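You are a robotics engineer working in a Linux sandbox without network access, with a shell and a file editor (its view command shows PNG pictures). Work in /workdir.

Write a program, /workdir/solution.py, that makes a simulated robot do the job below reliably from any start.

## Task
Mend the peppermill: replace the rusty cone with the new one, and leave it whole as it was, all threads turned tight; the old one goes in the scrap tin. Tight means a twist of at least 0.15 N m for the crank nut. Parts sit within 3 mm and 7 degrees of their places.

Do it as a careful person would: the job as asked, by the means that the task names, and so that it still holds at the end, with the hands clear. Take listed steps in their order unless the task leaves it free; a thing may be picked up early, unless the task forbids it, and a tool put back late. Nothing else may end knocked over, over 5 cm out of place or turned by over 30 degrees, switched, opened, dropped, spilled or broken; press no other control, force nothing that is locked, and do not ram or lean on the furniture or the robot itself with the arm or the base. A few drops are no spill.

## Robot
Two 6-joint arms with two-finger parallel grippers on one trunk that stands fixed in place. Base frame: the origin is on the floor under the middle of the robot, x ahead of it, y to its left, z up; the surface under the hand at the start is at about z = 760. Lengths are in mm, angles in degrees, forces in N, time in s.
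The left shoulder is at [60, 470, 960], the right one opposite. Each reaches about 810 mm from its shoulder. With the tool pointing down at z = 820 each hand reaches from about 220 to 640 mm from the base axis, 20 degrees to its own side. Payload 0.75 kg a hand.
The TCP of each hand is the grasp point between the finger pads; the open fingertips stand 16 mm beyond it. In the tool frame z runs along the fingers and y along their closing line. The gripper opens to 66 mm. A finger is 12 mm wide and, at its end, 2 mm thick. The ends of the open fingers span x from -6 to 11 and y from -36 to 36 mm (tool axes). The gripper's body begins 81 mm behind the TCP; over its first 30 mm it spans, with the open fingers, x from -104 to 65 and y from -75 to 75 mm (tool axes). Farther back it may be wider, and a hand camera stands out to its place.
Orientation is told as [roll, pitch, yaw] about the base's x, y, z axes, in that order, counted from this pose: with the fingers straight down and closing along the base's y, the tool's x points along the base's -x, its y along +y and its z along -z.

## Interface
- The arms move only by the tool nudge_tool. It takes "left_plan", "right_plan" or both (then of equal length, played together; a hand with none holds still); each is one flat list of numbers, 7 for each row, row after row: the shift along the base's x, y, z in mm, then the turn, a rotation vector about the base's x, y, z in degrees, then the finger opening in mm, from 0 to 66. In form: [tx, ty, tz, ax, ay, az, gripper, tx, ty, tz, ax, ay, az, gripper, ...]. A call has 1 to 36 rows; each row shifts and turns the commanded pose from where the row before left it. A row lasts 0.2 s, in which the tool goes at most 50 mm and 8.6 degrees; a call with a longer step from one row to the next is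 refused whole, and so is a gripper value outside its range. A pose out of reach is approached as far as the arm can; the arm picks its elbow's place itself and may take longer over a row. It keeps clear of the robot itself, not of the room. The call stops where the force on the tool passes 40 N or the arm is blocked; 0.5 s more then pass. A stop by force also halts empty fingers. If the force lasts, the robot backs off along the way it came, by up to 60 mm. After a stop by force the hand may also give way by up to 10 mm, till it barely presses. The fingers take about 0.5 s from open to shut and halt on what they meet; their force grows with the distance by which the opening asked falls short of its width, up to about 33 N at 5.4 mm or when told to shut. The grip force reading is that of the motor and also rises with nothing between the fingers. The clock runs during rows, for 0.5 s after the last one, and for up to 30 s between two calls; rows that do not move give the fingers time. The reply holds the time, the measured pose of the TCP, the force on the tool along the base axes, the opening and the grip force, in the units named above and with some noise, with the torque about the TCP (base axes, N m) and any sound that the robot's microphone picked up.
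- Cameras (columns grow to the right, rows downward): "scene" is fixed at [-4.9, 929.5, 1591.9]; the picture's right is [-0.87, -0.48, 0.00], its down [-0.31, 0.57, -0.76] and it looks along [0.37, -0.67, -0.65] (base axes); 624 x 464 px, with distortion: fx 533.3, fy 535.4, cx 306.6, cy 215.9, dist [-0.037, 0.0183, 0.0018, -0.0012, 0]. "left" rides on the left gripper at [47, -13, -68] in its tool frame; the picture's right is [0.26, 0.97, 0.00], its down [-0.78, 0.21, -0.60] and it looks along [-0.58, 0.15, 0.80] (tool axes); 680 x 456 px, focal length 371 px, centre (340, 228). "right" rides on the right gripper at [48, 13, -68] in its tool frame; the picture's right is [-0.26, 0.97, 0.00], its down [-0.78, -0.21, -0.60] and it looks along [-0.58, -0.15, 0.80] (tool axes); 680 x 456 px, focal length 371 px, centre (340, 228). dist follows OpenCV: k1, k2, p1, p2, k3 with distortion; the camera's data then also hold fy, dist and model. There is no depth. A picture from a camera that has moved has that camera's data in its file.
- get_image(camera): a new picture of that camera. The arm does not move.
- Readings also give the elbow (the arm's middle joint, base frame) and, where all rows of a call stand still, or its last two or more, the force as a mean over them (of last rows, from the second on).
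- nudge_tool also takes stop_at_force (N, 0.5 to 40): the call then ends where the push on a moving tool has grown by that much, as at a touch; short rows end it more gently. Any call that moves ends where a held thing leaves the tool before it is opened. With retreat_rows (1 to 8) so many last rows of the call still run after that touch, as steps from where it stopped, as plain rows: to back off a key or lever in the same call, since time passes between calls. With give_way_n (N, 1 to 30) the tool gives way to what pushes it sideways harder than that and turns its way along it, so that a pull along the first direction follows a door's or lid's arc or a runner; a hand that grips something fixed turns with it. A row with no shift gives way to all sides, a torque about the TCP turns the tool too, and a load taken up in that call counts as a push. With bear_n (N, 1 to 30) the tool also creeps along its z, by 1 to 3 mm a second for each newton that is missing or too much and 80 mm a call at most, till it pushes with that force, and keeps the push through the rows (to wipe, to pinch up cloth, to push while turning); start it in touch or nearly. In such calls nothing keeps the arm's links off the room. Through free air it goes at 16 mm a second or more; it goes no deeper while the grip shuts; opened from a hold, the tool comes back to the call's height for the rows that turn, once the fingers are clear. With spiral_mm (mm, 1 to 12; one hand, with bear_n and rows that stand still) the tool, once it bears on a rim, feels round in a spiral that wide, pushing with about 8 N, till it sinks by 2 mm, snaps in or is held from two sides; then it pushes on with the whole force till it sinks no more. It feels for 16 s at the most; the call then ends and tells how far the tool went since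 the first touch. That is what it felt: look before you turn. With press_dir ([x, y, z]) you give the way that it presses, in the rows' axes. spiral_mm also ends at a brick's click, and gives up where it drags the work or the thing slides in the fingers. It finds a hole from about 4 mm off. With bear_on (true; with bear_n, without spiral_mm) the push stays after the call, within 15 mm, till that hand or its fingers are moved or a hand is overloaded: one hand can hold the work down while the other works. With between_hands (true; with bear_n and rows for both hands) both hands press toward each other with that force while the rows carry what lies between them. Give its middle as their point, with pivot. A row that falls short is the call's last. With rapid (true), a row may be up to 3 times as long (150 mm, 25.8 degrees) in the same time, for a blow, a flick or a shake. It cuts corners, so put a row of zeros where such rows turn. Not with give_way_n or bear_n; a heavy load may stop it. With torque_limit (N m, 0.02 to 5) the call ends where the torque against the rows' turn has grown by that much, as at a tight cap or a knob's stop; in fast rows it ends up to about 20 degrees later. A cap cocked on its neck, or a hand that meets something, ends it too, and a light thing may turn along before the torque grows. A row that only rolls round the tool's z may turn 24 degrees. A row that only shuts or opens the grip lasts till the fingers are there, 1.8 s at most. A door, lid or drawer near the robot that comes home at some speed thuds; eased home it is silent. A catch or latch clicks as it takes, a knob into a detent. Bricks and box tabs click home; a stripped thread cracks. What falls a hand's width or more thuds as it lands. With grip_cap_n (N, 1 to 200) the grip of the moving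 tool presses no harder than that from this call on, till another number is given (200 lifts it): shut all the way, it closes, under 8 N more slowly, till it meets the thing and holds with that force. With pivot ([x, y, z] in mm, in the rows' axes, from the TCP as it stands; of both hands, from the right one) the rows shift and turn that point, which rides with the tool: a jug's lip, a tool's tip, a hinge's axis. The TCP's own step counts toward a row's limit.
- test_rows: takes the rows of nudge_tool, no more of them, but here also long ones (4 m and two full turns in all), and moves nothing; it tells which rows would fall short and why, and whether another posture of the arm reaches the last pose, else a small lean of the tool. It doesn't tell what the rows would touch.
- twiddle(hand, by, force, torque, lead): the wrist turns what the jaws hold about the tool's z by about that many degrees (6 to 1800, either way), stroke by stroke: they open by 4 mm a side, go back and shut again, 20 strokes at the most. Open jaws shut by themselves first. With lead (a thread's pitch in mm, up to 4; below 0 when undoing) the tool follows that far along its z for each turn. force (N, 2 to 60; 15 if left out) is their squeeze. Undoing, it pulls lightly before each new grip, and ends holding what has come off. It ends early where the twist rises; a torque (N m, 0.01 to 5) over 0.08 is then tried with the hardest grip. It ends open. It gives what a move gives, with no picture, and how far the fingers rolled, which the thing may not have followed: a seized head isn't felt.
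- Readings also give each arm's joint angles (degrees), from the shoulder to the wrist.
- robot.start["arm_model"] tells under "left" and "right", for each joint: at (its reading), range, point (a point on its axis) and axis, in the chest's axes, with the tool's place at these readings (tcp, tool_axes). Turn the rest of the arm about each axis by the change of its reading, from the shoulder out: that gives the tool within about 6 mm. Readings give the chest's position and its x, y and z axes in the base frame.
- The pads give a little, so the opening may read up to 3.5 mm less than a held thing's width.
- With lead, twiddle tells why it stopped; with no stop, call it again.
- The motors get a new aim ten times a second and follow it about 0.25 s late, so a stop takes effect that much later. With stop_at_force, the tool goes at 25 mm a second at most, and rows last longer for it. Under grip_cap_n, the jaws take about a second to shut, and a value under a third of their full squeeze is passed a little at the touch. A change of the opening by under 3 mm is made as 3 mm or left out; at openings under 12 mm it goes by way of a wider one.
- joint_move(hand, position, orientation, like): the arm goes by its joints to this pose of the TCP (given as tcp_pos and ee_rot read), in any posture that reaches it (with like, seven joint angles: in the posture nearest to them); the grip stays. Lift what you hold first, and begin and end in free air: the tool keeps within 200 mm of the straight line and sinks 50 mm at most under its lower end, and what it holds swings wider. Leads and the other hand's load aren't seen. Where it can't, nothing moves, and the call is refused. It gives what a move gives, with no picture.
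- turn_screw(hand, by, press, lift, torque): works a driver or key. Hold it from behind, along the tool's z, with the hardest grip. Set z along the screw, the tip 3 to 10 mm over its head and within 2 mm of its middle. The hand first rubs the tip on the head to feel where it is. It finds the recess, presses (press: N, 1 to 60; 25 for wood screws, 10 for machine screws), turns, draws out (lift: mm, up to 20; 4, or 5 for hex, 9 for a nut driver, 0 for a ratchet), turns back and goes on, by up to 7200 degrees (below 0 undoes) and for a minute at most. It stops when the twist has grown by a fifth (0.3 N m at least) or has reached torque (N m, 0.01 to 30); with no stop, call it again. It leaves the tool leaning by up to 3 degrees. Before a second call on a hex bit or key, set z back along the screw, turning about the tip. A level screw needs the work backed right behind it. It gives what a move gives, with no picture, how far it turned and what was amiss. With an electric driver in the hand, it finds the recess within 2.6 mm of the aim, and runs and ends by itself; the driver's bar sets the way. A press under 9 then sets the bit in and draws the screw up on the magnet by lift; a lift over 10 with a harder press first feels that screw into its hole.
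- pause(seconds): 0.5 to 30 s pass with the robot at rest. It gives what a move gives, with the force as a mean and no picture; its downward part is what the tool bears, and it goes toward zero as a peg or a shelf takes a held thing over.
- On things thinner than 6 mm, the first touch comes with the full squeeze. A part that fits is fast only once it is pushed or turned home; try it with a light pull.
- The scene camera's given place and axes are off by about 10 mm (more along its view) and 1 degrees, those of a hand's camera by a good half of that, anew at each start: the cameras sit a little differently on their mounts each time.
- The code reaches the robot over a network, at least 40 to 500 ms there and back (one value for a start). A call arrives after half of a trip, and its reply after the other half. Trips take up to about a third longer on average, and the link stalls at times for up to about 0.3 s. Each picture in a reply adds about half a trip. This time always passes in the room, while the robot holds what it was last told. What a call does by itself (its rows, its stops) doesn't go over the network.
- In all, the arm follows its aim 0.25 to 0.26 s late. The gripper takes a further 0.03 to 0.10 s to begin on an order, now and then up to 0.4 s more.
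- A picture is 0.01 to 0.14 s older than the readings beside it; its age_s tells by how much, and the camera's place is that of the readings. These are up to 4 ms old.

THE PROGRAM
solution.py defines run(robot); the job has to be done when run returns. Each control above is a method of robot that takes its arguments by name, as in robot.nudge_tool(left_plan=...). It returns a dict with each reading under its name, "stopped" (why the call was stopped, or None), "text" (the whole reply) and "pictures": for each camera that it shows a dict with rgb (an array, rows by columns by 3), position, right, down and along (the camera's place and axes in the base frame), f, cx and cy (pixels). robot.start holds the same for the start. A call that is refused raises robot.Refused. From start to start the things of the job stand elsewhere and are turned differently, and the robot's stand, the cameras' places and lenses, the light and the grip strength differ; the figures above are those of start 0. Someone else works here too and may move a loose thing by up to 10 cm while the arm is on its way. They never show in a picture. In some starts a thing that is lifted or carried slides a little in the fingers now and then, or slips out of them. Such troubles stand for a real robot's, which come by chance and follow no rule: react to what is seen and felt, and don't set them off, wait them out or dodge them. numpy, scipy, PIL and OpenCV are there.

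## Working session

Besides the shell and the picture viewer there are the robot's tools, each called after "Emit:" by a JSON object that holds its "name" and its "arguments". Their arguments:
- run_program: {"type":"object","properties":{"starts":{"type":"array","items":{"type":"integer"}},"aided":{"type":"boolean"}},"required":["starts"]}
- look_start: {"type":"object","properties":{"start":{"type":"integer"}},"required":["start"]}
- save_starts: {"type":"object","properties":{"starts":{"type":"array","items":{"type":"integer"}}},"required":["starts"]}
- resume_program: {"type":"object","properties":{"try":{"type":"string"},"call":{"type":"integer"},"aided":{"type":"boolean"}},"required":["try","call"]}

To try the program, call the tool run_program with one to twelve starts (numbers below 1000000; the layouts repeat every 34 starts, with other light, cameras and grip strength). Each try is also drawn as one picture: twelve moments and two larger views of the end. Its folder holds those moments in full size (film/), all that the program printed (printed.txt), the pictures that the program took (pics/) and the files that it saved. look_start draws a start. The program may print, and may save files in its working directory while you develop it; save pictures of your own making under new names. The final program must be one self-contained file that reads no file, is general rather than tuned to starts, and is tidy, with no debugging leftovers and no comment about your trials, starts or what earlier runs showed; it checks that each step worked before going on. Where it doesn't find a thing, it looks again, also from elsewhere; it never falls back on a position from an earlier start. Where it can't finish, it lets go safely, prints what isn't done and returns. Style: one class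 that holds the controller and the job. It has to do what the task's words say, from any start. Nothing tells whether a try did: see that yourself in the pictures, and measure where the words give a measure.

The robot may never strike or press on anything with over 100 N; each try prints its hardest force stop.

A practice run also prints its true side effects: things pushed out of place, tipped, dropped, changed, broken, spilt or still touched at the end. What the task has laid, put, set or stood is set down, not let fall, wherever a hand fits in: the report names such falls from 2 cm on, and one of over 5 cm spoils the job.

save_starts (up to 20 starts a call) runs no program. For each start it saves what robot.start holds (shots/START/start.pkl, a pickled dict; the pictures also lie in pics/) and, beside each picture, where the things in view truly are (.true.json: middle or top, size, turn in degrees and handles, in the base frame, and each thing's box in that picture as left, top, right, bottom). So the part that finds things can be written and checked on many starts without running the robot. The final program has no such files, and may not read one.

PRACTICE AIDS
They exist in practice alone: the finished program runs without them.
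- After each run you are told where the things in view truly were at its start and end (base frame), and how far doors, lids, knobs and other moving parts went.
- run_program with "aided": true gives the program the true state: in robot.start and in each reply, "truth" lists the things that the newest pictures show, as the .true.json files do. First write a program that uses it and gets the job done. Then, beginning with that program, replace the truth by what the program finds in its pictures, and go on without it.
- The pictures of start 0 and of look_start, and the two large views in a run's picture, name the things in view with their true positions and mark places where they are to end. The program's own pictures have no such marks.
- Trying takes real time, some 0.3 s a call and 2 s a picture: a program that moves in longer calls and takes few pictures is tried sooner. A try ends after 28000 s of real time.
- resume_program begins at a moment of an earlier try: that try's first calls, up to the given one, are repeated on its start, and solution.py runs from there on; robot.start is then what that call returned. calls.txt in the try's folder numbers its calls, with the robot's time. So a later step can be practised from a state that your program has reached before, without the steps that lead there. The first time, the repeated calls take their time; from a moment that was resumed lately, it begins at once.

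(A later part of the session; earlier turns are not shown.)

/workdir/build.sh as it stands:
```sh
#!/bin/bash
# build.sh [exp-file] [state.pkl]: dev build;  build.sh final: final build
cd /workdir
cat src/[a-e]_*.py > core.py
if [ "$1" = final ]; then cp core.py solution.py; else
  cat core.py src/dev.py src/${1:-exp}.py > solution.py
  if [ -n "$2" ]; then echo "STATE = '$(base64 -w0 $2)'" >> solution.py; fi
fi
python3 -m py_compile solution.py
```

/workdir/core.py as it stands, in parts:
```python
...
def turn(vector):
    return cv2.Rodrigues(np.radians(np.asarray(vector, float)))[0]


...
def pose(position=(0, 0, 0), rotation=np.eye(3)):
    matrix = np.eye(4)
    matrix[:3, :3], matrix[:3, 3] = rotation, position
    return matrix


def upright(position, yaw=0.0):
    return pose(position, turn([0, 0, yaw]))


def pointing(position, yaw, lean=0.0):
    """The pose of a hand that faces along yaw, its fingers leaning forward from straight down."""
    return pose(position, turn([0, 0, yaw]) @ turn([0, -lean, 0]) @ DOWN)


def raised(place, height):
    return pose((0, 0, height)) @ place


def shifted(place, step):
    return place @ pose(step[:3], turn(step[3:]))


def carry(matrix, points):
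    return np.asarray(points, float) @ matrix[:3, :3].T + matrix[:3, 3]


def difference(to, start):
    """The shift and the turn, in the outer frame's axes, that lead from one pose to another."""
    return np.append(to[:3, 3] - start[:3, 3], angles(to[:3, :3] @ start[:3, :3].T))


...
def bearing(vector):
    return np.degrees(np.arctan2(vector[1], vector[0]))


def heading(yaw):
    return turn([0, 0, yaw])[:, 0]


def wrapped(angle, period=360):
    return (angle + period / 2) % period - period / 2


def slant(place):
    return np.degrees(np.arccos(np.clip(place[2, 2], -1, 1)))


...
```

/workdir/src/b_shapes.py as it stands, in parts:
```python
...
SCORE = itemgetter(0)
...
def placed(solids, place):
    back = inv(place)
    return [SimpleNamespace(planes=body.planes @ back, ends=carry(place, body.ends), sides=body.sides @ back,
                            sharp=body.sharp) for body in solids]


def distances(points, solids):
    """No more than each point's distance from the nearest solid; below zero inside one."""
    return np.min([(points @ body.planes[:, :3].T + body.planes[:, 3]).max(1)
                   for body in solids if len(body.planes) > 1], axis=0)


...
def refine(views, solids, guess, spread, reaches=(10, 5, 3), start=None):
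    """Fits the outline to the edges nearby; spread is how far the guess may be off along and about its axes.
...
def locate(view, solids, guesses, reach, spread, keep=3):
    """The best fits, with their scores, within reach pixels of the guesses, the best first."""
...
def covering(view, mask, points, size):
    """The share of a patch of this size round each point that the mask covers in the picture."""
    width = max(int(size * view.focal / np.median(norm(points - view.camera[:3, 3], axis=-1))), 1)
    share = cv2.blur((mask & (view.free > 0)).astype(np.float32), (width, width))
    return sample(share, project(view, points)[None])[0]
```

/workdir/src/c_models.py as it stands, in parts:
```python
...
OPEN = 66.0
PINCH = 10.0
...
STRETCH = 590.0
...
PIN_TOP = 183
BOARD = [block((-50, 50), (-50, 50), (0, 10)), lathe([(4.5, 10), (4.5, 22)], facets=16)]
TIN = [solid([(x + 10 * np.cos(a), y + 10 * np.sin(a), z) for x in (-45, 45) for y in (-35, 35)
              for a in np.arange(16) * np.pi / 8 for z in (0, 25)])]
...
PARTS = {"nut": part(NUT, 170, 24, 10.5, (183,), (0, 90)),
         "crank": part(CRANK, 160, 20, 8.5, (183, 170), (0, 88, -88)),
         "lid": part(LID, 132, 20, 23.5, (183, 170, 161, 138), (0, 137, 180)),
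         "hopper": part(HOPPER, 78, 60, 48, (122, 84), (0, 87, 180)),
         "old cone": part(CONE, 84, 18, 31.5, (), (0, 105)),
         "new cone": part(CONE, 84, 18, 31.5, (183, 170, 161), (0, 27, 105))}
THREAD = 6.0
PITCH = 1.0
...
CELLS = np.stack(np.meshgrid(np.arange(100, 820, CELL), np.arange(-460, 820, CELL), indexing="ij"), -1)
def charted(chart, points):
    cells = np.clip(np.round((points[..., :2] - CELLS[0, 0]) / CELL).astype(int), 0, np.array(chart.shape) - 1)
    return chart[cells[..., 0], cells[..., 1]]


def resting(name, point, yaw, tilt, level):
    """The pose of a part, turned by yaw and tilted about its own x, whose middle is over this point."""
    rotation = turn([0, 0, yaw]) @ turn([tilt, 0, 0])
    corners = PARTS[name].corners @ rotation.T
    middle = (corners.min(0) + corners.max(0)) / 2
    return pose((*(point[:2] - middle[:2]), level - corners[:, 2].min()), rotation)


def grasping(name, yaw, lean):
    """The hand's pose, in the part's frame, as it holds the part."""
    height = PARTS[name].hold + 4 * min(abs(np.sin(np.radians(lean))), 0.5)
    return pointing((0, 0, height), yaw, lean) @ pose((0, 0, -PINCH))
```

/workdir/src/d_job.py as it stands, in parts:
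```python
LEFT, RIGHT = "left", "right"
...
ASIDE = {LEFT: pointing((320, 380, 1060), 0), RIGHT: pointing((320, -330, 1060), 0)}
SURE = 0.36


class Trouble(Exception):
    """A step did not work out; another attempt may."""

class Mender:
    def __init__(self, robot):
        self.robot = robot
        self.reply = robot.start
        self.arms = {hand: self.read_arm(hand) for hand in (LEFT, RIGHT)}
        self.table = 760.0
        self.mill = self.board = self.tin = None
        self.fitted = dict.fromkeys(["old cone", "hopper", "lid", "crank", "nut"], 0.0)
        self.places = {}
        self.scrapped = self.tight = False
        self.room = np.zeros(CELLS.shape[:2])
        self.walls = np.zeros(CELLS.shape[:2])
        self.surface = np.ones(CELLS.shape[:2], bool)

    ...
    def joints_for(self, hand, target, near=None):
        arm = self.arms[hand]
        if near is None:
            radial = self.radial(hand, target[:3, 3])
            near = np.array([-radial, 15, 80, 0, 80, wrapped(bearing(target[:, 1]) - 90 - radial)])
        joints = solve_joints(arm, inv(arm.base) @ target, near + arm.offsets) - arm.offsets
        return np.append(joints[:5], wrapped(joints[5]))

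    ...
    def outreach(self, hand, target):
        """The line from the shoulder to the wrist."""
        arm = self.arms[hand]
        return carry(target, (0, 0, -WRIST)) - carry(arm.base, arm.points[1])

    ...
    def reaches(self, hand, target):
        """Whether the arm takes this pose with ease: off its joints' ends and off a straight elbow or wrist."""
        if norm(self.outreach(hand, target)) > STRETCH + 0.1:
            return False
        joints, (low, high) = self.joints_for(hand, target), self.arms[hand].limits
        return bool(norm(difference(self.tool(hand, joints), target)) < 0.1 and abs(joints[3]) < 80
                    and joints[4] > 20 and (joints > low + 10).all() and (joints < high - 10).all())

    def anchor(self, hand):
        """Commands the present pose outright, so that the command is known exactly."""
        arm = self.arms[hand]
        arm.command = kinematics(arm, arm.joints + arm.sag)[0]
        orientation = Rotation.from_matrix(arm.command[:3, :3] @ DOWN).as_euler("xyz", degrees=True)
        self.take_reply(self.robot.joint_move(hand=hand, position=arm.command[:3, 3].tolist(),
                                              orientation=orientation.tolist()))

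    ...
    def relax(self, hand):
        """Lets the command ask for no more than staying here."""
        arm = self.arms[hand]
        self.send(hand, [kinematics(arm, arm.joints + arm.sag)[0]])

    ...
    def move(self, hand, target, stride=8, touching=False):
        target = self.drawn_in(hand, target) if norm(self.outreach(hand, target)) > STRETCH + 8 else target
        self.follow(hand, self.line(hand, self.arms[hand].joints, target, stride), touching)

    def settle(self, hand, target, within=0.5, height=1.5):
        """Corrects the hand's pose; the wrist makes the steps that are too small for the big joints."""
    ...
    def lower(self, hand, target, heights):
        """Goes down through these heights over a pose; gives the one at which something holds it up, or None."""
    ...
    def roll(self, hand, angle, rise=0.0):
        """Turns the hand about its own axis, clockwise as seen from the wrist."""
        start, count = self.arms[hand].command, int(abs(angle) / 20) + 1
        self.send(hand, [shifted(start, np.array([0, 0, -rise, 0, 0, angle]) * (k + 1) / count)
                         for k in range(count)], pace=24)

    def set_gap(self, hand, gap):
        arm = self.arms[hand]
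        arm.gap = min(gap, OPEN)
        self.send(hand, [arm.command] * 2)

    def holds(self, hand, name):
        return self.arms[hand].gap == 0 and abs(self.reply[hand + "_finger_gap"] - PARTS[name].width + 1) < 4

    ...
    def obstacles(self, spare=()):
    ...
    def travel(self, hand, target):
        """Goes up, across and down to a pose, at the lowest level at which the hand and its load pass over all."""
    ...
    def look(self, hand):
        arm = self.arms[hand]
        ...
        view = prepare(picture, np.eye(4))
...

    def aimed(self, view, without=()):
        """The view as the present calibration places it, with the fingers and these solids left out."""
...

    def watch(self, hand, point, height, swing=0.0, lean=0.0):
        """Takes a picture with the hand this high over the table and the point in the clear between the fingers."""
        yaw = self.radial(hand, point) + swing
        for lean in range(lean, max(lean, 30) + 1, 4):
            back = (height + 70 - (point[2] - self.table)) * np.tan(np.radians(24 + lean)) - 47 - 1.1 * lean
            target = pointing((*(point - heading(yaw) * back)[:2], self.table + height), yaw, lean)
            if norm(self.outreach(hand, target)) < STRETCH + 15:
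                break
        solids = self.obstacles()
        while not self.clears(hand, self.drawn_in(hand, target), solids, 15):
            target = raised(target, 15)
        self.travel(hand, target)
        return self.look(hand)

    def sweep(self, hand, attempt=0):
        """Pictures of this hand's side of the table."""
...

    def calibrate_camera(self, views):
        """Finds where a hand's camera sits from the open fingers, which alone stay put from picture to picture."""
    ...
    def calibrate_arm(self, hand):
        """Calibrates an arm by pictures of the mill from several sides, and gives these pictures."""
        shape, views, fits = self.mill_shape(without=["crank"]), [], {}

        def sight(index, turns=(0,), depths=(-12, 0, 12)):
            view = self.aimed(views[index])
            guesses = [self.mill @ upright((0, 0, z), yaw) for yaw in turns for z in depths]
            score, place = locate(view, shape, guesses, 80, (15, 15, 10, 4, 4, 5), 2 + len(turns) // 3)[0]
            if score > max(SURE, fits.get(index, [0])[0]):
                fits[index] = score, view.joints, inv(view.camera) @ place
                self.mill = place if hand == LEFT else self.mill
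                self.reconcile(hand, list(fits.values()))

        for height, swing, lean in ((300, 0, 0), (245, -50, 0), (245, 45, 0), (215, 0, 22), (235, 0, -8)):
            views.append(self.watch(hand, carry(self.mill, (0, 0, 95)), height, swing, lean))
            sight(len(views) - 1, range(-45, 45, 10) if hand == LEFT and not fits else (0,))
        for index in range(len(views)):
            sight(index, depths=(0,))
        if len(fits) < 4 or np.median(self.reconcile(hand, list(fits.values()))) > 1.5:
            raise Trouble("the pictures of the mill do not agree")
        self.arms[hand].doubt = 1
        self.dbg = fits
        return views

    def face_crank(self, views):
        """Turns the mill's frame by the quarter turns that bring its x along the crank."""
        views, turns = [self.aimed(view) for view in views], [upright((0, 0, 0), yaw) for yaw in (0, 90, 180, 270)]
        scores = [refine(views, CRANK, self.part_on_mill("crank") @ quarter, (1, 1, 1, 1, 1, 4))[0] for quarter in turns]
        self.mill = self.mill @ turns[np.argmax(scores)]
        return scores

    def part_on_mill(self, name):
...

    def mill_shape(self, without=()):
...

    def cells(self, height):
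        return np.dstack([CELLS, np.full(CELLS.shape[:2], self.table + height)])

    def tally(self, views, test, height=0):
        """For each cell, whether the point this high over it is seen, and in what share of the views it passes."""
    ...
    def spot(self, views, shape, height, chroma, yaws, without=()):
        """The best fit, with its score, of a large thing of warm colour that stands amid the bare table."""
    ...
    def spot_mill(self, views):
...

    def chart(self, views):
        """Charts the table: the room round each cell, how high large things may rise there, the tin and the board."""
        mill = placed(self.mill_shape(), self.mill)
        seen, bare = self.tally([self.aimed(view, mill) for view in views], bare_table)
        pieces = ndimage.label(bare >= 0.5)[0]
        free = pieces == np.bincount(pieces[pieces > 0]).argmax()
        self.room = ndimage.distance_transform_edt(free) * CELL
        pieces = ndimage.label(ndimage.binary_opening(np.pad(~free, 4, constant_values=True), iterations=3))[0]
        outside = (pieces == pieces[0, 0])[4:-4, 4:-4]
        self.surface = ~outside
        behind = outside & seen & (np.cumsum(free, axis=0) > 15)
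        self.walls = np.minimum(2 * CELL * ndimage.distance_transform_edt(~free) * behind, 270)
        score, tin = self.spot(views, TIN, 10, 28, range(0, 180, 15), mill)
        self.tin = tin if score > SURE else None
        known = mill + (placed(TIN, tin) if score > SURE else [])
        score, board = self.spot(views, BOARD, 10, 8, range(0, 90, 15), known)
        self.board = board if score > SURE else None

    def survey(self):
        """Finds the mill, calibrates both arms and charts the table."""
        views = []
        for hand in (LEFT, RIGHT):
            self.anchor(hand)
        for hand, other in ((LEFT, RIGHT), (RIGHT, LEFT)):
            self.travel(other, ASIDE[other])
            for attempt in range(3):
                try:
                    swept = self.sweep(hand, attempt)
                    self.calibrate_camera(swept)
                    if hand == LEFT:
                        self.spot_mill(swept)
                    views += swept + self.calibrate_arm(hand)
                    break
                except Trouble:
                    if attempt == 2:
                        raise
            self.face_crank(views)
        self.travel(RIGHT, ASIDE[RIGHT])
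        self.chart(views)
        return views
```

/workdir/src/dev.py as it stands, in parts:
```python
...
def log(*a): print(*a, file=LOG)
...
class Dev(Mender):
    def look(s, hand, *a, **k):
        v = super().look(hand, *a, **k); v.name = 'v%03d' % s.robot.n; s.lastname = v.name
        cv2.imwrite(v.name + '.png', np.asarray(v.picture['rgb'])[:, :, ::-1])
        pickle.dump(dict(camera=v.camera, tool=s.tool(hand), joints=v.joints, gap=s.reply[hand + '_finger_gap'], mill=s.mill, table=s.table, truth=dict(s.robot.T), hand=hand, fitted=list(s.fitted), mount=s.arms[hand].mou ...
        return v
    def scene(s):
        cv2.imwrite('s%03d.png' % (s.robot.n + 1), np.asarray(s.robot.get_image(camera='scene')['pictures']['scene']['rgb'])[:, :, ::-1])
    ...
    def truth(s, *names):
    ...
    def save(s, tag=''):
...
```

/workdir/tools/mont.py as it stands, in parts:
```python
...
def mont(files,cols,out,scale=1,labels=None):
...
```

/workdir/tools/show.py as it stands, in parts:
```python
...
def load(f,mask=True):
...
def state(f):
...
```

View /workdir/v/a.png

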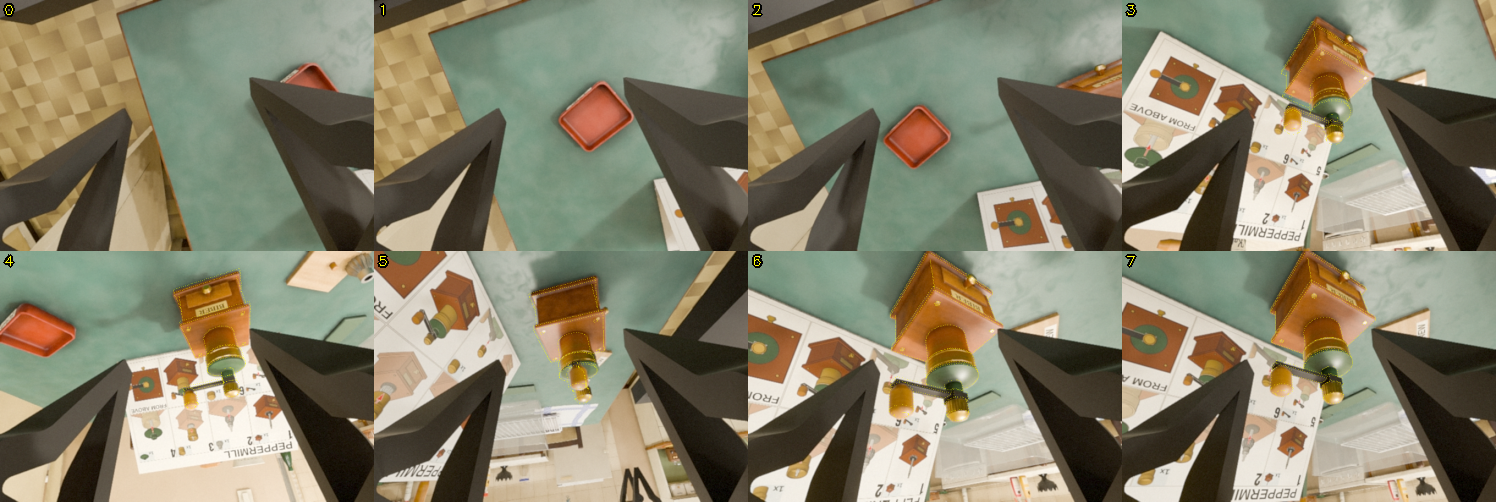

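```bash
cd /workdir; python3 - <<'E'
s=open('src/d_job.py').read()
s=s.replace("list(fits.values()))) > 1.5:","list(fits.values()))) > 3:").replace("        self.dbg = fits\n","")
s=s.replace('''        """Charts the table: the room round each cell, how high large things may rise there, the tin and the board."""
        mill = placed(self.mill_shape(), self.mill)
        seen, bare = self.tally([self.aimed(view, mill) for view in views], bare_table)
''','''        """Charts the table: the room round each cell, and how high the large things at its back may rise."""
        seen, bare = self.tally([self.aimed(view, self.known()) for view in views], bare_table)
''')
i=s.index("        score, tin = self.spot(views, TIN");
s=s[:i]+'''
    def survey(self):
        """Calibrates both arms, charts the table and finds the things on it."""
        views = []
        for hand in (LEFT, RIGHT):
            self.anchor(hand)
        for hand, other in ((LEFT, RIGHT), (RIGHT, LEFT)):
            self.travel(other, ASIDE[other])
            for attempt in range(3):
                try:
                    swept = self.sweep(hand, attempt)
                    self.calibrate_camera(swept)
                    if hand == LEFT:
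                        self.spot_mill(swept)
                    views += swept + self.calibrate_arm(hand)
                    break
                except Trouble:
                    if attempt == 2:
                        raise
            self.face_crank(views)
            self.chart(views)
        self.travel(RIGHT, ASIDE[RIGHT])
        self.spot_tin(views)
        self.spot_board(views)
        return views
'''
s=s.replace('''    def chart(self''','''    def spot_tin(self, views):
        score, tin = self.spot(views, TIN, 10, 28, range(0, 180, 15), self.known())
        self.tin = upright((*tin[:2, 3], self.table), bearing(tin[:, 0])) if score > SURE else None

    def spot_board(self, views):
        tin = [] if self.tin is None else placed(TIN, self.tin)
        score, board = self.spot(views, BOARD, 10, 8, range(0, 90, 15), self.known() + tin)
        self.board = upright((*board[:2, 3], self.table), bearing(board[:, 0])) if score > SURE else None

    def chart(self''')
s=s.replace('''    def cells(self''','''    def known(self, spare=None):
        """The mill and the loose parts, where they are thought to be."""
        return placed(self.mill_shape(), self.mill) + [body for name, place in self.places.items() if name != spare
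                                                       for body in placed(PARTS[name].shape, place)]

    def cells(self''')
s=s.replace("        return scores\n","")
open('src/d_job.py','w').write(s)
c=open('src/c_models.py').read()
i=c.index("def resting(");j=c.index("def grasping(")
c=c[:i]+'''def middle(name, place):
    corners = carry(place, PARTS[name].corners)
    return (corners.min(0) + corners.max(0)) / 2


def resting(name, point, rotation):
    """The pose of a part that is turned so and rests on the level of this point, with its middle over it."""
    turned = pose(rotation=rotation)
    lowest = carry(turned, PARTS[name].corners)[:, 2].min()
    return pose(point - np.append(middle(name, turned)[:2], lowest), rotation)


'''+c[j:].rstrip()+"\n\n\n"
open('src/c_models.py','w').write(c)
E
cat > src/e_job.py <<'E'

    # Finding the parts

    def ground(self, point):
        """The point under this one on which a thing would rest."""
        point = np.array([*point[:2], self.table])
        for place, shape, height in ((self.board, BOARD, 10), (self.tin, TIN, 2)):
            if place is not None and distances(carry(inv(place), [point + (0, 0, 5)]), shape)[0] < 0:
                return point + (0, 0, height)
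        return point

    def postures(self, name, point, step):
        """The ways in which a part may rest at a point."""
        return [resting(name, self.ground(point), turn([0, 0, yaw]) @ turn([tilt, 0, 0])) for tilt in PARTS[name].tilts
                for yaw in (range(0, 360, step) if tilt % 180 or name == "crank" else (0,))]

    def candidates(self, views, name):
        """The poses at which a part seems to lie in these views, the likeliest first."""
        shape, views = PARTS[name].shape, [self.aimed(view, self.known(spare=name)) for view in views]
        seen, bare = self.tally(views, bare_table, 8)
        odd = ndimage.binary_opening(seen & (bare < 0.5) & self.surface, iterations=2)
        points = self.cells(15)[::10, ::10][ndimage.maximum_filter(odd, 10)[::10, ::10]]
        shown = [covering(view, view.free > 0, points, 90) / norm(points - view.camera[:3, 3], axis=1) for view in views]
        fits = []
        for index, view in enumerate(views):
            guesses = [guess for point in points[np.argmax(shown, axis=0) == index]
                       for guess in self.postures(name, point, 30)]
            fits += locate(view, shape, guesses, 36, LOOSE, 6) if guesses else []
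        fits = sorted(((score + refine(views, shape, place, LOOSE)[0], place) for score, place in fits),
                      key=SCORE, reverse=True)
        places = []
        for _, place in fits:
            if all(norm(middle(name, place) - middle(name, other)) > 35 for other in places):
                places.append(place)
        return places[:3]

    def examine(self, hand, name, guess):
        """Looks closely, from two sides, at where a part is thought to be; gives its pose or None."""
        shape, point = PARTS[name].shape, middle(name, guess)
        views = [self.watch(hand, point, 125, swing, lean) for swing, lean in ((-30, 0), (30, 14))]
        score, place = refine(views, shape, guess, (3, 3, 2, 2, 2, 4))
        if score < SURE + 0.1 or slant(place) > 8:
            guesses = [guess] + self.postures(name, point, 20)
            fits = [fit for view in views for fit in locate(view, shape, guesses, 45, LOOSE, 4)]
            score, place = max([(score, place)] + [refine(views, shape, fit[1], LOOSE) for fit in fits], key=SCORE)
        self.note("examine", name, score, place)
        if score < SURE:
            return None
        return upright(place[:3, 3], bearing(place[:, 0])) if slant(place) < 8 else place

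    def guesses(self, hand, name):
        """Where a part may be: where it last was, then round there, then anywhere on the table."""
        last = self.places.pop(name, None)
        if last is not None:
            self.places[name] = last
            yield last
            del self.places[name]
            point = self.ground(middle(name, last))
            yield from self.candidates([self.watch(hand, point, 250, swing) for swing in (-50, 40)], name)
        yield from self.candidates(self.sweep(hand, self.setbacks), name)

    def find(self, hand, name):
        self.set_gap(hand, OPEN)
        for guess in self.guesses(hand, name):
            place = self.examine(hand, name, guess)
            if place is not None:
                self.places[name] = place
                return
        raise Trouble(f"the {name} was not found")

    def find_tin(self):
        for attempt in range(3):
            if self.tin is not None:
                views = [self.watch(RIGHT, self.tin[:3, 3], 170, swing) for swing in (-25, 25)]
                score, tin = refine(views, TIN, self.tin, (6, 6, 2, 1, 1, 5))
                self.note("tin", "", score, tin)
                if score > SURE:
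                    self.tin = tin
                    return
            self.spot_tin(self.sweep(RIGHT, attempt))
        raise Trouble("the tin was not found")

    def track_mill(self, view):
        """Follows the mill from where it was last seen."""
        arm, loose = self.arms[view.hand], [name for name in ("crank", "nut") if name in self.fitted]
        covers = [body for name in loose for body in placed(PARTS[name].shape, self.part_on_mill(name))]
        covers += placed(PARTS[arm.held].shape, self.tool(view.hand) @ arm.grip) if arm.held else []
        view, shape = self.aimed(view, covers), self.mill_shape(without=loose)
        score, place = refine([view], shape, self.mill, (3, 3, 1.5, 0.4, 0.4, 2))
        if score < SURE:
            score, place = locate(view, shape, [self.mill @ upright((0, 0, 0), yaw) for yaw in (-15, 0, 15)], 70,
                                  (10, 10, 2, 0.4, 0.4, 8))[0]
        self.note("mill", "", score, place)
        if score < SURE - 0.06:
            raise Trouble("the mill is not where it was")
        self.mill = upright(carry(place, (0, 0, 165)) - (0, 0, 165), bearing(place[:, 0]))

    def sight_on_shaft(self, view, name, heights):
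        """How far over its seat a part is on the shaft, trying these heights; None if it isn't seen there."""
        spread = (0.5, 0.5, 2, 2, 8, 5) if name == "crank" else (0.4, 0.4, 2, 1.5, 1.5, 1)
        seat = raised(self.mill, PARTS[name].seat)
        score, place = max((refine([view], PARTS[name].shape, raised(seat, height), spread, (6, 3, 3))
                            for height in heights), key=SCORE)
        self.note("shaft", name, score, place)
        return place[2, 3] - seat[2, 3] if score > SURE - 0.04 else None

    def measure_grip(self, view):
        """Finds how the held part lies in the fingers."""
        arm, tool = self.arms[view.hand], self.tool(view.hand)
        shape, guess = PARTS[arm.held].shape, tool @ arm.grip
        score, place = refine([view], shape, guess, (1.5, 1.5, 2, 4, 4, 3))
        if score < SURE + 0.1:
            pivots = [tool @ pose((0, 0, PINCH), turn([0, tilt, 0])) @ pose((0, 0, -PINCH)) @ arm.grip
                      for tilt in range(-30, 31, 10)]
            score, place = max([(score, place)] + locate(view, shape, pivots, 30, (4, 4, 4, 8, 8, 8)), key=SCORE)
        self.note("grip", arm.held, score, place)
        if score < SURE - 0.06:
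            raise Trouble(f"the {arm.held} is not seen in the hand")
        arm.grip = inv(tool) @ place

    # Handling the parts

    def seating(self, name, grip):
        """The hand's pose that puts a part on its seat, turned as it was if the arm allows; None if it can't."""
        part = PARTS[name]
        for yaw in (0,) if name == "crank" else sorted(range(-180, 180, 15), key=abs):
            target = self.mill @ upright((0, 0, part.seat), yaw) @ inv(grip)
            if all(self.reaches(LEFT, raised(target, height)) for height in (PIN_TOP + 10 - part.seat, 0)):
                return target
        return None

    def choose_grasp(self, hand, name, place):
        """The easiest pose for the hand in the part's frame, or None; for the left hand, one that suits the mill."""
        standing, radial = slant(place) < 8, self.radial(hand, place[:3, 3])
        yaws = (0, 180) if name == "crank" else np.arange(0, 360, 15) + radial - bearing(place[:, 0]) * standing
        leans = (0, 4, 8, 12, 16, 22, 30) if standing else (0, 15, 30, 45, 60, 70)
        grasps = [grasping(name, yaw, lean * side) for yaw in yaws for lean in leans for side in (1, -1)]

        def effort(grasp):
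            target = place @ grasp
            return (360 - slant(grasp) - slant(target) + abs(wrapped(bearing(target[:, 1]) - 90 - radial)) / 8
                    + 60 * abs(target[2, 1]))

        on_shaft = name in self.fitted
        solids = self.obstacles(spare=[name, "tin"] + ["mill"] * on_shaft)
        for grasp in sorted(grasps, key=effort):
            rise = PIN_TOP + 10 - (place[2, 3] - self.mill[2, 3]) if on_shaft else 35
            if self.fits(hand, place @ grasp, min(PARTS[name].width + 16, OPEN), solids, rise) and (
                    on_shaft or not standing or "old" in name or self.seating(name, inv(grasp)) is not None):
                return grasp
        return None

    def choose_spot(self, hand, name):
        """A pose on the bare table at which the hand can stand what it holds; the old cone goes between the arms."""
        grasp, part, passing = inv(self.arms[hand].grip), PARTS[name], name == "old cone"
        points = self.cells(0)[::4, ::4][self.room[::4, ::4] > 28]
        start = self.tool(hand)[:3, 3]
        effort = (norm((points - start)[:, :2], axis=1) - 2 * np.minimum(charted(self.room, points), 60)
                  + 3 * (np.abs(points[:, 1]) if passing else np.maximum(130 - points[:, 1], 0)))
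        solids, neighbours = self.obstacles(), self.obstacles(spare=["tin"])
        lean, axis = 180 - slant(grasp), np.cross(grasp[:3, 2], (0, 0, -1))
        rocked = turn(axis / (norm(axis) + 1e-9) * np.clip(lean - 42, 0, 28))
        for room in (55, 35):
            for point in points[np.argsort(effort)]:
                if distances(point[None] + (0, 0, 10), neighbours)[0] < room + 12:
                    continue
                for swing in (0, 45, -45, 90, -90, 180):
                    yaw = self.radial(hand, point) + swing - (bearing(grasp[:, 1]) - 90)
                    place = resting(name, point, turn([0, 0, yaw]) @ rocked)
                    corners = carry(place, part.corners[::3])
                    if (charted(self.room, corners).min() > 14 and distances(corners, solids).min() > 10
                            and distances(corners, neighbours).min() > room
                            and self.fits(hand, place @ grasp, min(part.width + 16, OPEN), solids)
                            and (not passing or self.choose_grasp(RIGHT, name, place) is not None)):
                        return place
        raise Trouble(f"there is no room for the {name}")

    def pick(self, hand, name):
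        """Takes a part from the table or off the shaft."""
        arm, part, on_shaft = self.arms[hand], PARTS[name], name in self.fitted
        if not on_shaft:
            self.find(hand, name)
        place = self.part_on_mill(name) if on_shaft else self.places[name]
        grasp = self.choose_grasp(hand, name, place)
        if grasp is None:
            raise Trouble(f"the hand cannot get at the {name}")
        self.set_gap(hand, part.width + 16)
        self.travel(hand, raised(place @ grasp, 35))
        view = self.look(hand)
        if on_shaft:
            self.track_mill(view)
            place = self.part_on_mill(name)
        else:
            score, place = refine([view], part.shape, place, (2, 2, 0.7, 0.5, 0.5, 2))
            self.note("hover", name, score, place)
            if score < SURE - 0.06:
                raise Trouble(f"the {name} is not where it was")
        target = place @ grasp
        self.move(hand, raised(target, 20))
        self.settle(hand, raised(target, 20))
        if self.lower(hand, target, (8, 0)) is not None:
            raise Trouble(f"the fingers met something on their way to the {name}")
        self.settle(hand, target, 0.7, 1)
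        self.relax(hand)
        self.set_gap(hand, 0)
        self.note("closed", name, 0, target)
        if not self.holds(hand, name):
            self.set_gap(hand, part.width + 16)
            raise Trouble(f"the fingers missed the {name}")
        arm.held, arm.grip = name, inv(self.tool(hand)) @ place
        self.places.pop(name, None)
        if on_shaft:
            self.draw_off(name, target)
        else:
            self.move(hand, raised(target, 18))
        self.check_hold(hand)
        self.measure_grip(self.look(hand))

    def draw_off(self, name, target):
        """Lifts the held part off the shaft, having seen that the mill stays behind."""
        height, level = self.fitted.pop(name), self.mill[2, 3]
        self.move(LEFT, raised(target, 7), stride=4, touching=True)
        mill, view = self.mill, self.look(LEFT)
        self.track_mill(view)
        if self.mill[2, 3] > level + 3:
            self.move(LEFT, target, stride=3, touching=True)
            self.release(LEFT)
            self.mill, self.fitted[name] = mill, min(height, THREAD - 2)
            raise Trouble(f"the {name} is still fast on the shaft")
        self.move(LEFT, raised(target, PIN_TOP + 10 - PARTS[name].seat - height))

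    def check_hold(self, hand):
        if not self.holds(hand, self.arms[hand].held):
            raise Trouble(f"the {self.arms[hand].held} has slipped out of the fingers")

    def release(self, hand):
        arm = self.arms[hand]
        self.relax(hand)
        self.set_gap(hand, PARTS[arm.held].width + 16)
        arm.held = None

    def set_down(self, hand, place):
        """Stands the held part at a pose and takes the hand away."""
        arm = self.arms[hand]
        name = arm.held
        self.travel(hand, raised(place, 18) @ inv(arm.grip))
        self.check_hold(hand)
        self.measure_grip(self.look(hand))
        target = place @ inv(arm.grip)
        self.settle(hand, raised(target, 12), 1.5)
        stuck = self.lower(hand, target, (5, 1, -1.5))
        self.note("down", name, stuck or 0, target)
        if stuck is not None and stuck > 6:
            self.room[norm(CELLS - place[:2, 3], axis=2) < 50] = 0
            raise Trouble(f"something is in the way of the {name}")
        self.release(hand)
        foot = self.ground(carry(place, (0, 0, 0)))
        self.places[name] = upright(foot, bearing(place[:, 0]))
        self.move(hand, raised(target, 30))

    def park(self, hand):
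        self.set_down(hand, self.choose_spot(hand, self.arms[hand].held))

    def slip_on(self, name):
        """Lets the held part down the shaft on to its seat; where it is held up, it is tried a little to the side."""
        arm, part = self.arms[LEFT], PARTS[name]
        rest, height = THREAD * (name == "nut"), PIN_TOP + 6 - part.seat
        target = self.seating(name, arm.grip)
        if target is None:
            raise Trouble(f"the {name} lies askew in the fingers")
        self.travel(LEFT, raised(target, height + 6))
        for offset in FEELERS:
            self.check_hold(LEFT)
            view = self.look(LEFT)
            self.measure_grip(view)
            self.track_mill(view)
            target = self.seating(name, arm.grip)
            if target is None:
                raise Trouble(f"the {name} lies askew in the fingers")
            target = pose(offset) @ target
            self.settle(LEFT, raised(target, height), 0.3)
            self.note("aimed", name, 0, raised(target, height))
            stops = [step - part.seat - 5 for step in part.steps if rest + 5 < step - part.seat < height + 3]
            stuck = self.lower(LEFT, target, stops + [rest - 1.5])
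            self.note("lowered", name, stuck or 0, target)
            if stuck is None:
                self.release(LEFT)
                self.fitted[name] = rest
                self.move(LEFT, raised(target, rest + 35))
                return
            height = stuck + 3
            self.move(LEFT, raised(target, height), touching=True)
        raise Trouble(f"the {name} does not go down the shaft")

    def inspect(self, name):
        """Looks whether a part is on the shaft, and how far over its seat."""
        self.fitted.pop(name, None)
        view = self.watch(LEFT, carry(self.mill, (0, 0, PARTS[name].seat + 10)), 240, 0, 10)
        heights = np.arange(0, PIN_TOP + 2 - PARTS[name].seat, 4)
        height = self.sight_on_shaft(view, name, heights)
        if height is not None:
            self.fitted[name] = height
        self.track_mill(view)
        if height is not None:
            height = self.sight_on_shaft(view, name, [height])
            self.fitted[name] = height if height is None or height > 2 or name == "nut" else 0.0
        if self.fitted.get(name) is None:
            self.fitted.pop(name, None)
        return self.fitted.get(name)

    # The nut

    def over_nut(self, roll):
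        """The hand's pose for turning the nut, as upright as the arm's reach allows, with the last joint at roll."""
        place = self.part_on_mill("nut")
        yaw = self.radial(LEFT, place[:3, 3])
        for lean in range(12):
            target = pointing(carry(place, (0, 0, PARTS["nut"].hold)), yaw, lean) @ pose((0, 0, -PINCH))
            if norm(self.outreach(LEFT, target)) < STRETCH + 4:
                break
        return shifted(target, np.array([0, 0, 0, 0, 0, roll - self.joints_for(LEFT, target)[5]]))

    def grip_nut(self, roll):
        """Takes the nut with the last joint at roll, having looked at how high it stands."""
        self.move(LEFT, self.over_nut(roll), stride=20)
        view = self.look(LEFT)
        self.track_mill(view)
        height = self.sight_on_shaft(view, "nut", [self.fitted["nut"]])
        if height is None:
            raise Trouble("the nut is not seen on the shaft")
        self.fitted["nut"] = max(height, 0)
        self.settle(LEFT, self.over_nut(roll), 0.5, 0.8)
        self.relax(LEFT)
        self.set_gap(LEFT, 0)
        self.note("nut", "", height, self.over_nut(roll))
        if not self.holds(LEFT, "nut"):
            raise Trouble("the fingers missed the nut")

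    def let_go_nut(self):
        self.relax(LEFT)
        self.set_gap(LEFT, PARTS["nut"].width + 14)

    def approach_nut(self):
        self.set_gap(LEFT, PARTS["nut"].width + 14)
        self.travel(LEFT, raised(self.over_nut(0), 30))
        self.track_mill(self.look(LEFT))
        self.move(LEFT, raised(self.over_nut(0), 22))
        self.settle(LEFT, raised(self.over_nut(0), 22))
        if self.lower(LEFT, self.over_nut(0), (8, 0)) is not None:
            raise Trouble("the fingers met something on their way to the nut")

    def unscrew(self):
        self.approach_nut()
        turned = self.fitted["nut"] / PITCH * 360
        while turned < (THREAD / PITCH + 1.2) * 360:
            self.grip_nut(STROKE / 2)
            self.roll(LEFT, -STROKE, PITCH * STROKE / 360)
            self.let_go_nut()
            turned += STROKE
            self.fitted["nut"] = min(self.fitted["nut"] + PITCH * STROKE / 360, THREAD)
        self.move(LEFT, raised(self.over_nut(0), 0), stride=20)
        self.move(LEFT, raised(self.over_nut(0), 30))

    def note(self, *a):
        pass
E
python3 - <<'E'
s=open('/workdir/src/d_job.py').read()
s=s.replace("SURE = 0.36\n",'''SURE = 0.36
LOOSE = (10, 10, 6, 12, 12, 12)
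STROKE = 270
FEELERS = [np.zeros(3)] * 2 + [size * heading(yaw + 45 * size) for size in (1, 2) for yaw in (0, 180, 90, 270)]
''')
s=s.replace("        self.scrapped = self.tight = False\n","        self.scrapped = self.tight = False\n        self.setbacks = 0\n")
open('/workdir/src/d_job.py','w').write(s)
d=open('/workdir/src/dev.py').read()
d=d.replace("    def scene(s):",'''    def note(s, tag, name, score, place):
        h = 'right' if s.arms['right'].held or tag == 'tin' or (name == 'old cone' and name not in s.fitted and not s.arms['left'].held) else 'left'
        if tag in ('closed', 'down', 'aimed', 'lowered', 'nut'):
            log('#%d' % s.robot.n, tag, name, '%.2f' % score, 'err', difference(s.tool(h), place), 'F', s.reply[h + '_ft_force'], 'gap', s.reply[h + '_finger_gap'])
        elif tag == 'grip': log('#%d' % s.robot.n, tag, name, '%.2f' % score, difference(place, s.tool(h) @ s.arms[h].grip))
        elif tag in ('mill', 'shaft'): log('#%d' % s.robot.n, tag, name, '%.2f' % score, difference(place, raised(s.mill, PARTS[name].seat if name else 0)))
        else: log('#%d' % s.robot.n, tag, name, '%.2f' % score, place[:3, 3], 'yaw %.0f tilt %.0f' % (bearing(place[:, 0]), slant(place)))
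    def scene(s):''').replace("fitted=list(s.fitted)","fitted=dict(s.fitted)")
open('/workdir/src/dev.py','w').write(d)
E
cat > src/exp.py <<'E'
def exp(m, L):
    views = m.survey(); t = time.process_time()
    log('mill', m.mill[:3, 3], bearing(m.mill[:, 0]), 'tin', m.tin is not None and m.tin[:3, 3], 'board', m.board is not None and m.board[:3, 3])
    c = m.candidates([v for v in views if v.hand == L], 'new cone'); log('cand %.1fs' % (time.process_time() - t), [(middle('new cone', p), int(slant(p))) for p in c])
    m.truth('brass hopper', 'scrap tin', 'spares board', 'new cone')
    m.places['new cone'] = c[0]; m.save('survey')
    m.find(L, 'new cone'); m.save('found')
    if slant(m.places['new cone']) > 8:
        m.pick(L, 'new cone'); m.park(L); m.find(L, 'new cone'); m.truth('new cone'); m.save('stood')
E
./build.sh && echo built
```

```text
built
```

Emit:
{"name": "run_program", "arguments": {"starts": [2,5,11,14], "aided": true}}

```text
start 2: the program ran to its end; ended at 119 s after 44 calls; force stops 0; side effects: none; picture: runs/015_start2/film.png
truly, at the start (base frame, mm): peppermill middle [469.0, 76.0, 851.0], turned -99.0 degrees; new cone middle [538.0, 358.0, 789.0], turned -33.0 degrees; brass hopper middle [475.0, 75.0, 868.0], turned -99.0 degrees; hopper lid middle [475.0, 75.0, 906.0], turned -99.0 degrees; mill crank middle [469.0, 42.0, 938.0], turned -99.0 degrees; crank nut middle [475.0, 75.0, 940.0], turned -99.0 degrees; scrap top [507.0, -222.0, 764.0], turned -91.0 degrees; scrap tin middle [507.0, -222.0, 772.0], turned -91.0 degrees; spares board middle [518.0, 311.0, 771.0], turned -72.0 degrees
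truly, at the end (base frame, mm): peppermill middle [469.0, 76.0, 851.0], turned -99.0 degrees; new cone middle [538.0, 358.0, 789.0], turned -33.0 degrees; hopper lid middle [475.0, 75.0, 906.0], turned -99.0 degrees; mill crank middle [469.0, 42.0, 938.0], turned -99.0 degrees; crank nut middle [475.0, 75.0, 940.0], turned -99.0 degrees; scrap top [507.0, -222.0, 764.0], turned -91.0 degrees; spares board middle [518.0, 311.0, 771.0], turned -72.0 degrees; scrap tin middle [507.0, -222.0, 772.0], turned -91.0 degrees; nutcracker middle [789.0, 428.0, 789.0], turned -70.0 degrees; peppermill leaflet middle [760.0, 59.0, 893.0], turned -87.0 degrees
truly, parts that move: nutcracker lever turns from 0 (shut) to 100 (open) degrees: 100 at the start, 100 to 100 on the way, 100 at the end
EXC

start 5: the program ran to its end; ended at 105 s after 44 calls; force stops 0; side effects: none; picture: runs/015_start5/film.png
truly, at the start (base frame, mm): peppermill middle [389.0, 73.0, 851.0], turned -91.0 degrees; new cone middle [366.0, 365.0, 774.0], turned -82.0 degrees; brass hopper middle [395.0, 73.0, 868.0], turned -91.0 degrees; hopper lid middle [395.0, 73.0, 906.0], turned -91.0 degrees; mill crank middle [395.0, 39.0, 938.0], turned -91.0 degrees; crank nut middle [395.0, 73.0, 940.0], turned -91.0 degrees; scrap top [465.0, -162.0, 764.0], turned -102.0 degrees; scrap tin middle [465.0, -162.0, 772.0], turned -102.0 degrees; spares board middle [458.0, 363.0, 771.0], turned -80.0 degrees
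truly, at the end (base frame, mm): peppermill middle [389.0, 73.0, 851.0], turned -91.0 degrees; new cone middle [366.0, 365.0, 774.0], turned -82.0 degrees; brass hopper middle [395.0, 73.0, 868.0], turned -91.0 degrees; hopper lid middle [395.0, 73.0, 906.0], turned -91.0 degrees; mill crank middle [395.0, 39.0, 938.0], turned -91.0 degrees; crank nut middle [395.0, 73.0, 940.0], turned -91.0 degrees; scrap top [465.0, -162.0, 764.0], turned -102.0 degrees; peppermill leaflet middle [723.0, 55.0, 893.0], turned -79.0 degrees; spares board middle [458.0, 363.0, 771.0], turned -80.0 degrees; nutcracker middle [742.0, 477.0, 789.0], turned -83.0 degrees; coffee mill crank middle [950.0, 86.0, 997.0], turned to 0.0 degrees (shut 0.0, open 360.0); scrap tin middle [465.0, -162.0, 772.0], turned -102.0 degrees; nutcracker lever middle [881.0, 494.0, 960.0], turned to 100.0 degrees (shut 0.0, open 100.0)
truly, parts that move: coffee mill crank turns from 0 (shut) to 360 (open) degrees: 0 at the start, 0 to 0 on the way, 0 at the end; nutcracker lever turns from 0 (shut) to 100 (open) degrees: 100 at the start, 100 to 100 on the way, 100 at the end
EXC

start 11: the program ran to its end; ended at 124 s after 44 calls; force stops 0; side effects: none; picture: runs/015_start11/film.png
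truly, at the start (base frame, mm): peppermill middle [424.0, 123.0, 851.0], turned -70.0 degrees; new cone middle [466.0, 423.0, 784.0], turned -118.0 degrees; brass hopper middle [430.0, 126.0, 868.0], turned -70.0 degrees; hopper lid middle [430.0, 126.0, 906.0], turned -70.0 degrees; mill crank middle [442.0, 94.0, 938.0], turned -70.0 degrees; crank nut middle [430.0, 126.0, 940.0], turned -70.0 degrees; scrap top [484.0, -143.0, 764.0], turned -109.0 degrees; spares board middle [490.0, 364.0, 771.0], turned -67.0 degrees; scrap tin middle [484.0, -143.0, 772.0], turned -109.0 degrees
truly, at the end (base frame, mm): peppermill middle [424.0, 123.0, 851.0], turned -70.0 degrees; new cone middle [466.0, 423.0, 784.0], turned -118.0 degrees; brass hopper middle [430.0, 126.0, 868.0], turned -70.0 degrees; hopper lid middle [430.0, 126.0, 906.0], turned -70.0 degrees; mill crank middle [442.0, 94.0, 938.0], turned -70.0 degrees; crank nut middle [430.0, 126.0, 940.0], turned -70.0 degrees; scrap top [484.0, -143.0, 764.0], turned -109.0 degrees; tea towel middle [549.0, 959.0, 761.0], its own corners [[425.0, 1195.0, 761.0], [376.0, 775.0, 761.0], [667.0, 732.0, 767.0], [718.0, 1149.0, 761.0]], 100% lying open; scrap tin middle [484.0, -143.0, 772.0], turned -109.0 degrees; spares board middle [490.0, 364.0, 771.0], turned -67.0 degrees
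EXC

start 14: the program ran to its end; ended at 105 s after 44 calls; force stops 0; side effects: none; picture: runs/015_start14/film.png
truly, at the start (base frame, mm): peppermill middle [425.0, 154.0, 851.0], turned -79.0 degrees; new cone middle [378.0, 397.0, 789.0], turned 1.0 degrees; brass hopper middle [431.0, 156.0, 868.0], turned -79.0 degrees; hopper lid middle [431.0, 156.0, 906.0], turned -79.0 degrees; mill crank middle [438.0, 123.0, 938.0], turned -79.0 degrees; crank nut middle [431.0, 156.0, 940.0], turned -79.0 degrees; scrap top [422.0, -172.0, 764.0], turned -61.0 degrees; spares board middle [374.0, 354.0, 771.0], turned -110.0 degrees; scrap tin middle [422.0, -172.0, 772.0], turned -61.0 degrees; peppermill leaflet middle [664.0, 131.0, 893.0], turned -87.0 degrees
truly, at the end (base frame, mm): peppermill middle [425.0, 154.0, 851.0], turned -79.0 degrees; brass hopper middle [431.0, 156.0, 868.0], turned -79.0 degrees; hopper lid middle [431.0, 156.0, 906.0], turned -79.0 degrees; mill crank middle [438.0, 123.0, 938.0], turned -79.0 degrees; crank nut middle [431.0, 156.0, 940.0], turned -79.0 degrees; scrap top [422.0, -172.0, 764.0], turned -61.0 degrees; peppermill leaflet middle [732.0, 115.0, 893.0], turned -90.0 degrees; spares board middle [374.0, 354.0, 771.0], turned -110.0 degrees; scrap tin middle [422.0, -172.0, 772.0], turned -61.0 degrees; nutcracker middle [710.0, 503.0, 789.0], turned -91.0 degrees; nutcracker lever middle [850.0, 500.0, 960.0], turned to 100.0 degrees (shut 0.0, open 100.0)
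truly, parts that move: nutcracker lever turns from 0 (shut) to 100 (open) degrees: 100 at the start, 100 to 100 on the way, 100 at the end
EXC
```

```bash
cd /workdir; for d in $(ls -d runs/* | tail -4); do echo "== $d"; cat $d/log.txt | cut -c1-220; done
```

```text
== runs/015_start11
mill [447.  141.5 759.9] -67.98789525933044 tin [ 506.6 -122.7  759.9] board [501.8 385.  759.9]
cand 8.7s [(array([283.1, 821. , 790.7]), 124), (array([715. , -33.6, 787.3]), 103), (array([170.9, 484.4, 757.8]), 109)]
     truth brass hopper [430 126 868] y-70 t0; scrap tin [ 484 -143  772] y-109 t0; spares board [490 364 771] y-67 t0; new cone [466 423 784] y-118 t27;
== saved 39 survey
#44 examine new cone 0.25 [312.7 852.  780.2] yaw -90 tilt 105
Traceback (most recent call last):
  File "solution.py", line 1339, in run
    try: exp(m, 'left')
         ~~~^^^^^^^^^^^
  File "solution.py", line 1349, in exp
    m.find(L, 'new cone'); m.save('found')
    ~~~~~~^^^^^^^^^^^^^^^
  File "solution.py", line 989, in find
    for guess in self.guesses(hand, name):
                 ~~~~~~~~~~~~^^^^^^^^^^^^
  File "solution.py", line 984, in guesses
    yield from self.candidates([self.watch(hand, point, 250, swing) for swing in (-50, 40)], name)
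                                ~~~~~~~~~~^^^^^^^^^^^^^^^^^^^^^^^^^
  File "solution.py", line 747, in watch
    for lean in range(lean, max(lean, 30) + 1, 4):
                ~~~~~^^^^^^^^^^^^^^^^^^^^^^^^^^^^
TypeError: 'float' object cannot be interpreted as an integer

== runs/015_start14
mill [431.2 158.7 758.6] -78.19357854352307 tin [ 425.2 -173.7  758.6] board [372.4 358.  758.6]
cand 8.6s [(array([777.8, 156.3, 773.2]), 112), (array([157.3, 334.1, 782. ]), 110), (array([188.7, 237.7, 781.2]), 106)]
     truth brass hopper [431 156 868] y-79 t0; scrap tin [ 422 -172  772] y-61 t0; spares board [374 354 771] y-110 t0; new cone [378 397 789] y1 t0;
== saved 39 survey
#44 examine new cone 0.16 [746.6 212.9 781.6] yaw 47 tilt 108
Traceback (most recent call last):
  File "solution.py", line 1339, in run
    try: exp(m, 'left')
         ~~~^^^^^^^^^^^
  File "solution.py", line 1349, in exp
    m.find(L, 'new cone'); m.save('found')
    ~~~~~~^^^^^^^^^^^^^^^
  File "solution.py", line 989, in find
    for guess in self.guesses(hand, name):
                 ~~~~~~~~~~~~^^^^^^^^^^^^
  File "solution.py", line 984, in guesses
    yield from self.candidates([self.watch(hand, point, 250, swing) for swing in (-50, 40)], name)
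                                ~~~~~~~~~~^^^^^^^^^^^^^^^^^^^^^^^^^
  File "solution.py", line 747, in watch
    for lean in range(lean, max(lean, 30) + 1, 4):
                ~~~~~^^^^^^^^^^^^^^^^^^^^^^^^^^^^
TypeError: 'float' object cannot be interpreted as an integer

== runs/015_start2
mill [478.   79.1 759.1] -98.60367213067353 tin [ 518.8 -221.4  759.1] board [520.4 318.1 759.1]
cand 8.9s [(array([533.8, 358.1, 796.6]), 2), (array([161.4, 583.7, 756.9]), 109), (array([ 760.2, -109.8,  798.3]), 113)]
     truth brass hopper [475  75 868] y-99 t0; scrap tin [ 507 -222  772] y-91 t0; spares board [518 311 771] y-72 t0; new cone [538 358 789] y-33 t0;
== saved 39 survey
#44 examine new cone 0.35 [537.8 363.7 768.7] yaw 0 tilt 1
Traceback (most recent call last):
  File "solution.py", line 1339, in run
    try: exp(m, 'left')
         ~~~^^^^^^^^^^^
  File "solution.py", line 1349, in exp
    m.find(L, 'new cone'); m.save('found')
    ~~~~~~^^^^^^^^^^^^^^^
  File "solution.py", line 989, in find
    for guess in self.guesses(hand, name):
                 ~~~~~~~~~~~~^^^^^^^^^^^^
  File "solution.py", line 984, in guesses
    yield from self.candidates([self.watch(hand, point, 250, swing) for swing in (-50, 40)], name)
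                                ~~~~~~~~~~^^^^^^^^^^^^^^^^^^^^^^^^^
  File "solution.py", line 747, in watch
    for lean in range(lean, max(lean, 30) + 1, 4):
                ~~~~~^^^^^^^^^^^^^^^^^^^^^^^^^^^^
TypeError: 'float' object cannot be interpreted as an integer

== runs/015_start5
mill [382.5  67.8 758.3] -91.3026473561744 tin [ 456.2 -168.5  758.3] board [450.5 363.6 758.3]
cand 10.7s [(array([783. , 228.9, 727.5]), 109), (array([816.5, 175.7, 797.8]), 109), (array([151.4, 309.5, 791.6]), 111)]
     truth brass hopper [395  73 868] y-91 t0; scrap tin [ 465 -162  772] y-102 t0; spares board [458 363 771] y-80 t0; new cone [366 365 774] y-82 t105;
== saved 39 survey
#44 examine new cone 0.22 [748.  207.2 761.6] yaw 141 tilt 111
Traceback (most recent call last):
  File "solution.py", line 1339, in run
    try: exp(m, 'left')
         ~~~^^^^^^^^^^^
  File "solution.py", line 1349, in exp
    m.find(L, 'new cone'); m.save('found')
    ~~~~~~^^^^^^^^^^^^^^^
  File "solution.py", line 989, in find
    for guess in self.guesses(hand, name):
                 ~~~~~~~~~~~~^^^^^^^^^^^^
  File "solution.py", line 984, in guesses
    yield from self.candidates([self.watch(hand, point, 250, swing) for swing in (-50, 40)], name)
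                                ~~~~~~~~~~^^^^^^^^^^^^^^^^^^^^^^^^^
  File "solution.py", line 747, in watch
    for lean in range(lean, max(lean, 30) + 1, 4):
                ~~~~~^^^^^^^^^^^^^^^^^^^^^^^^^^^^
TypeError: 'float' object cannot be interpreted as an integer
```

```bash
cd /workdir; sed -i 's/swing=0.0, lean=0.0):/swing=0, lean=0):/' src/d_job.py; ./build.sh; cat > /tmp/y.py <<'E'
import sys,time; sys.path.insert(0,'/workdir/tools')
from show import *
ims=[];im2=[]
for s in (2,5,11,14):
    d=f'runs/015_start{s}/';m=state(glob.glob(d+'state*')[0]);V=[load(f) for f in sorted(glob.glob(d+'v*.png'))[:17]]
    ims.append(np.dstack([np.minimum(m.room*3,255),m.surface*100,m.walls*.9])[::-1,::-1].astype(np.uint8))
    seen,bare=m.tally([m.aimed(v,placed(m.mill_shape(),m.mill)) for v in V],bare_table)
    im2.append(np.dstack([seen*100,bare*255,seen*0])[::-1,::-1].astype(np.uint8))
mont(ims+im2,4,'v/a.png',1.1)
E
rm -f v/a.png; python3 /tmp/y.py
```

```text
(no output)
```

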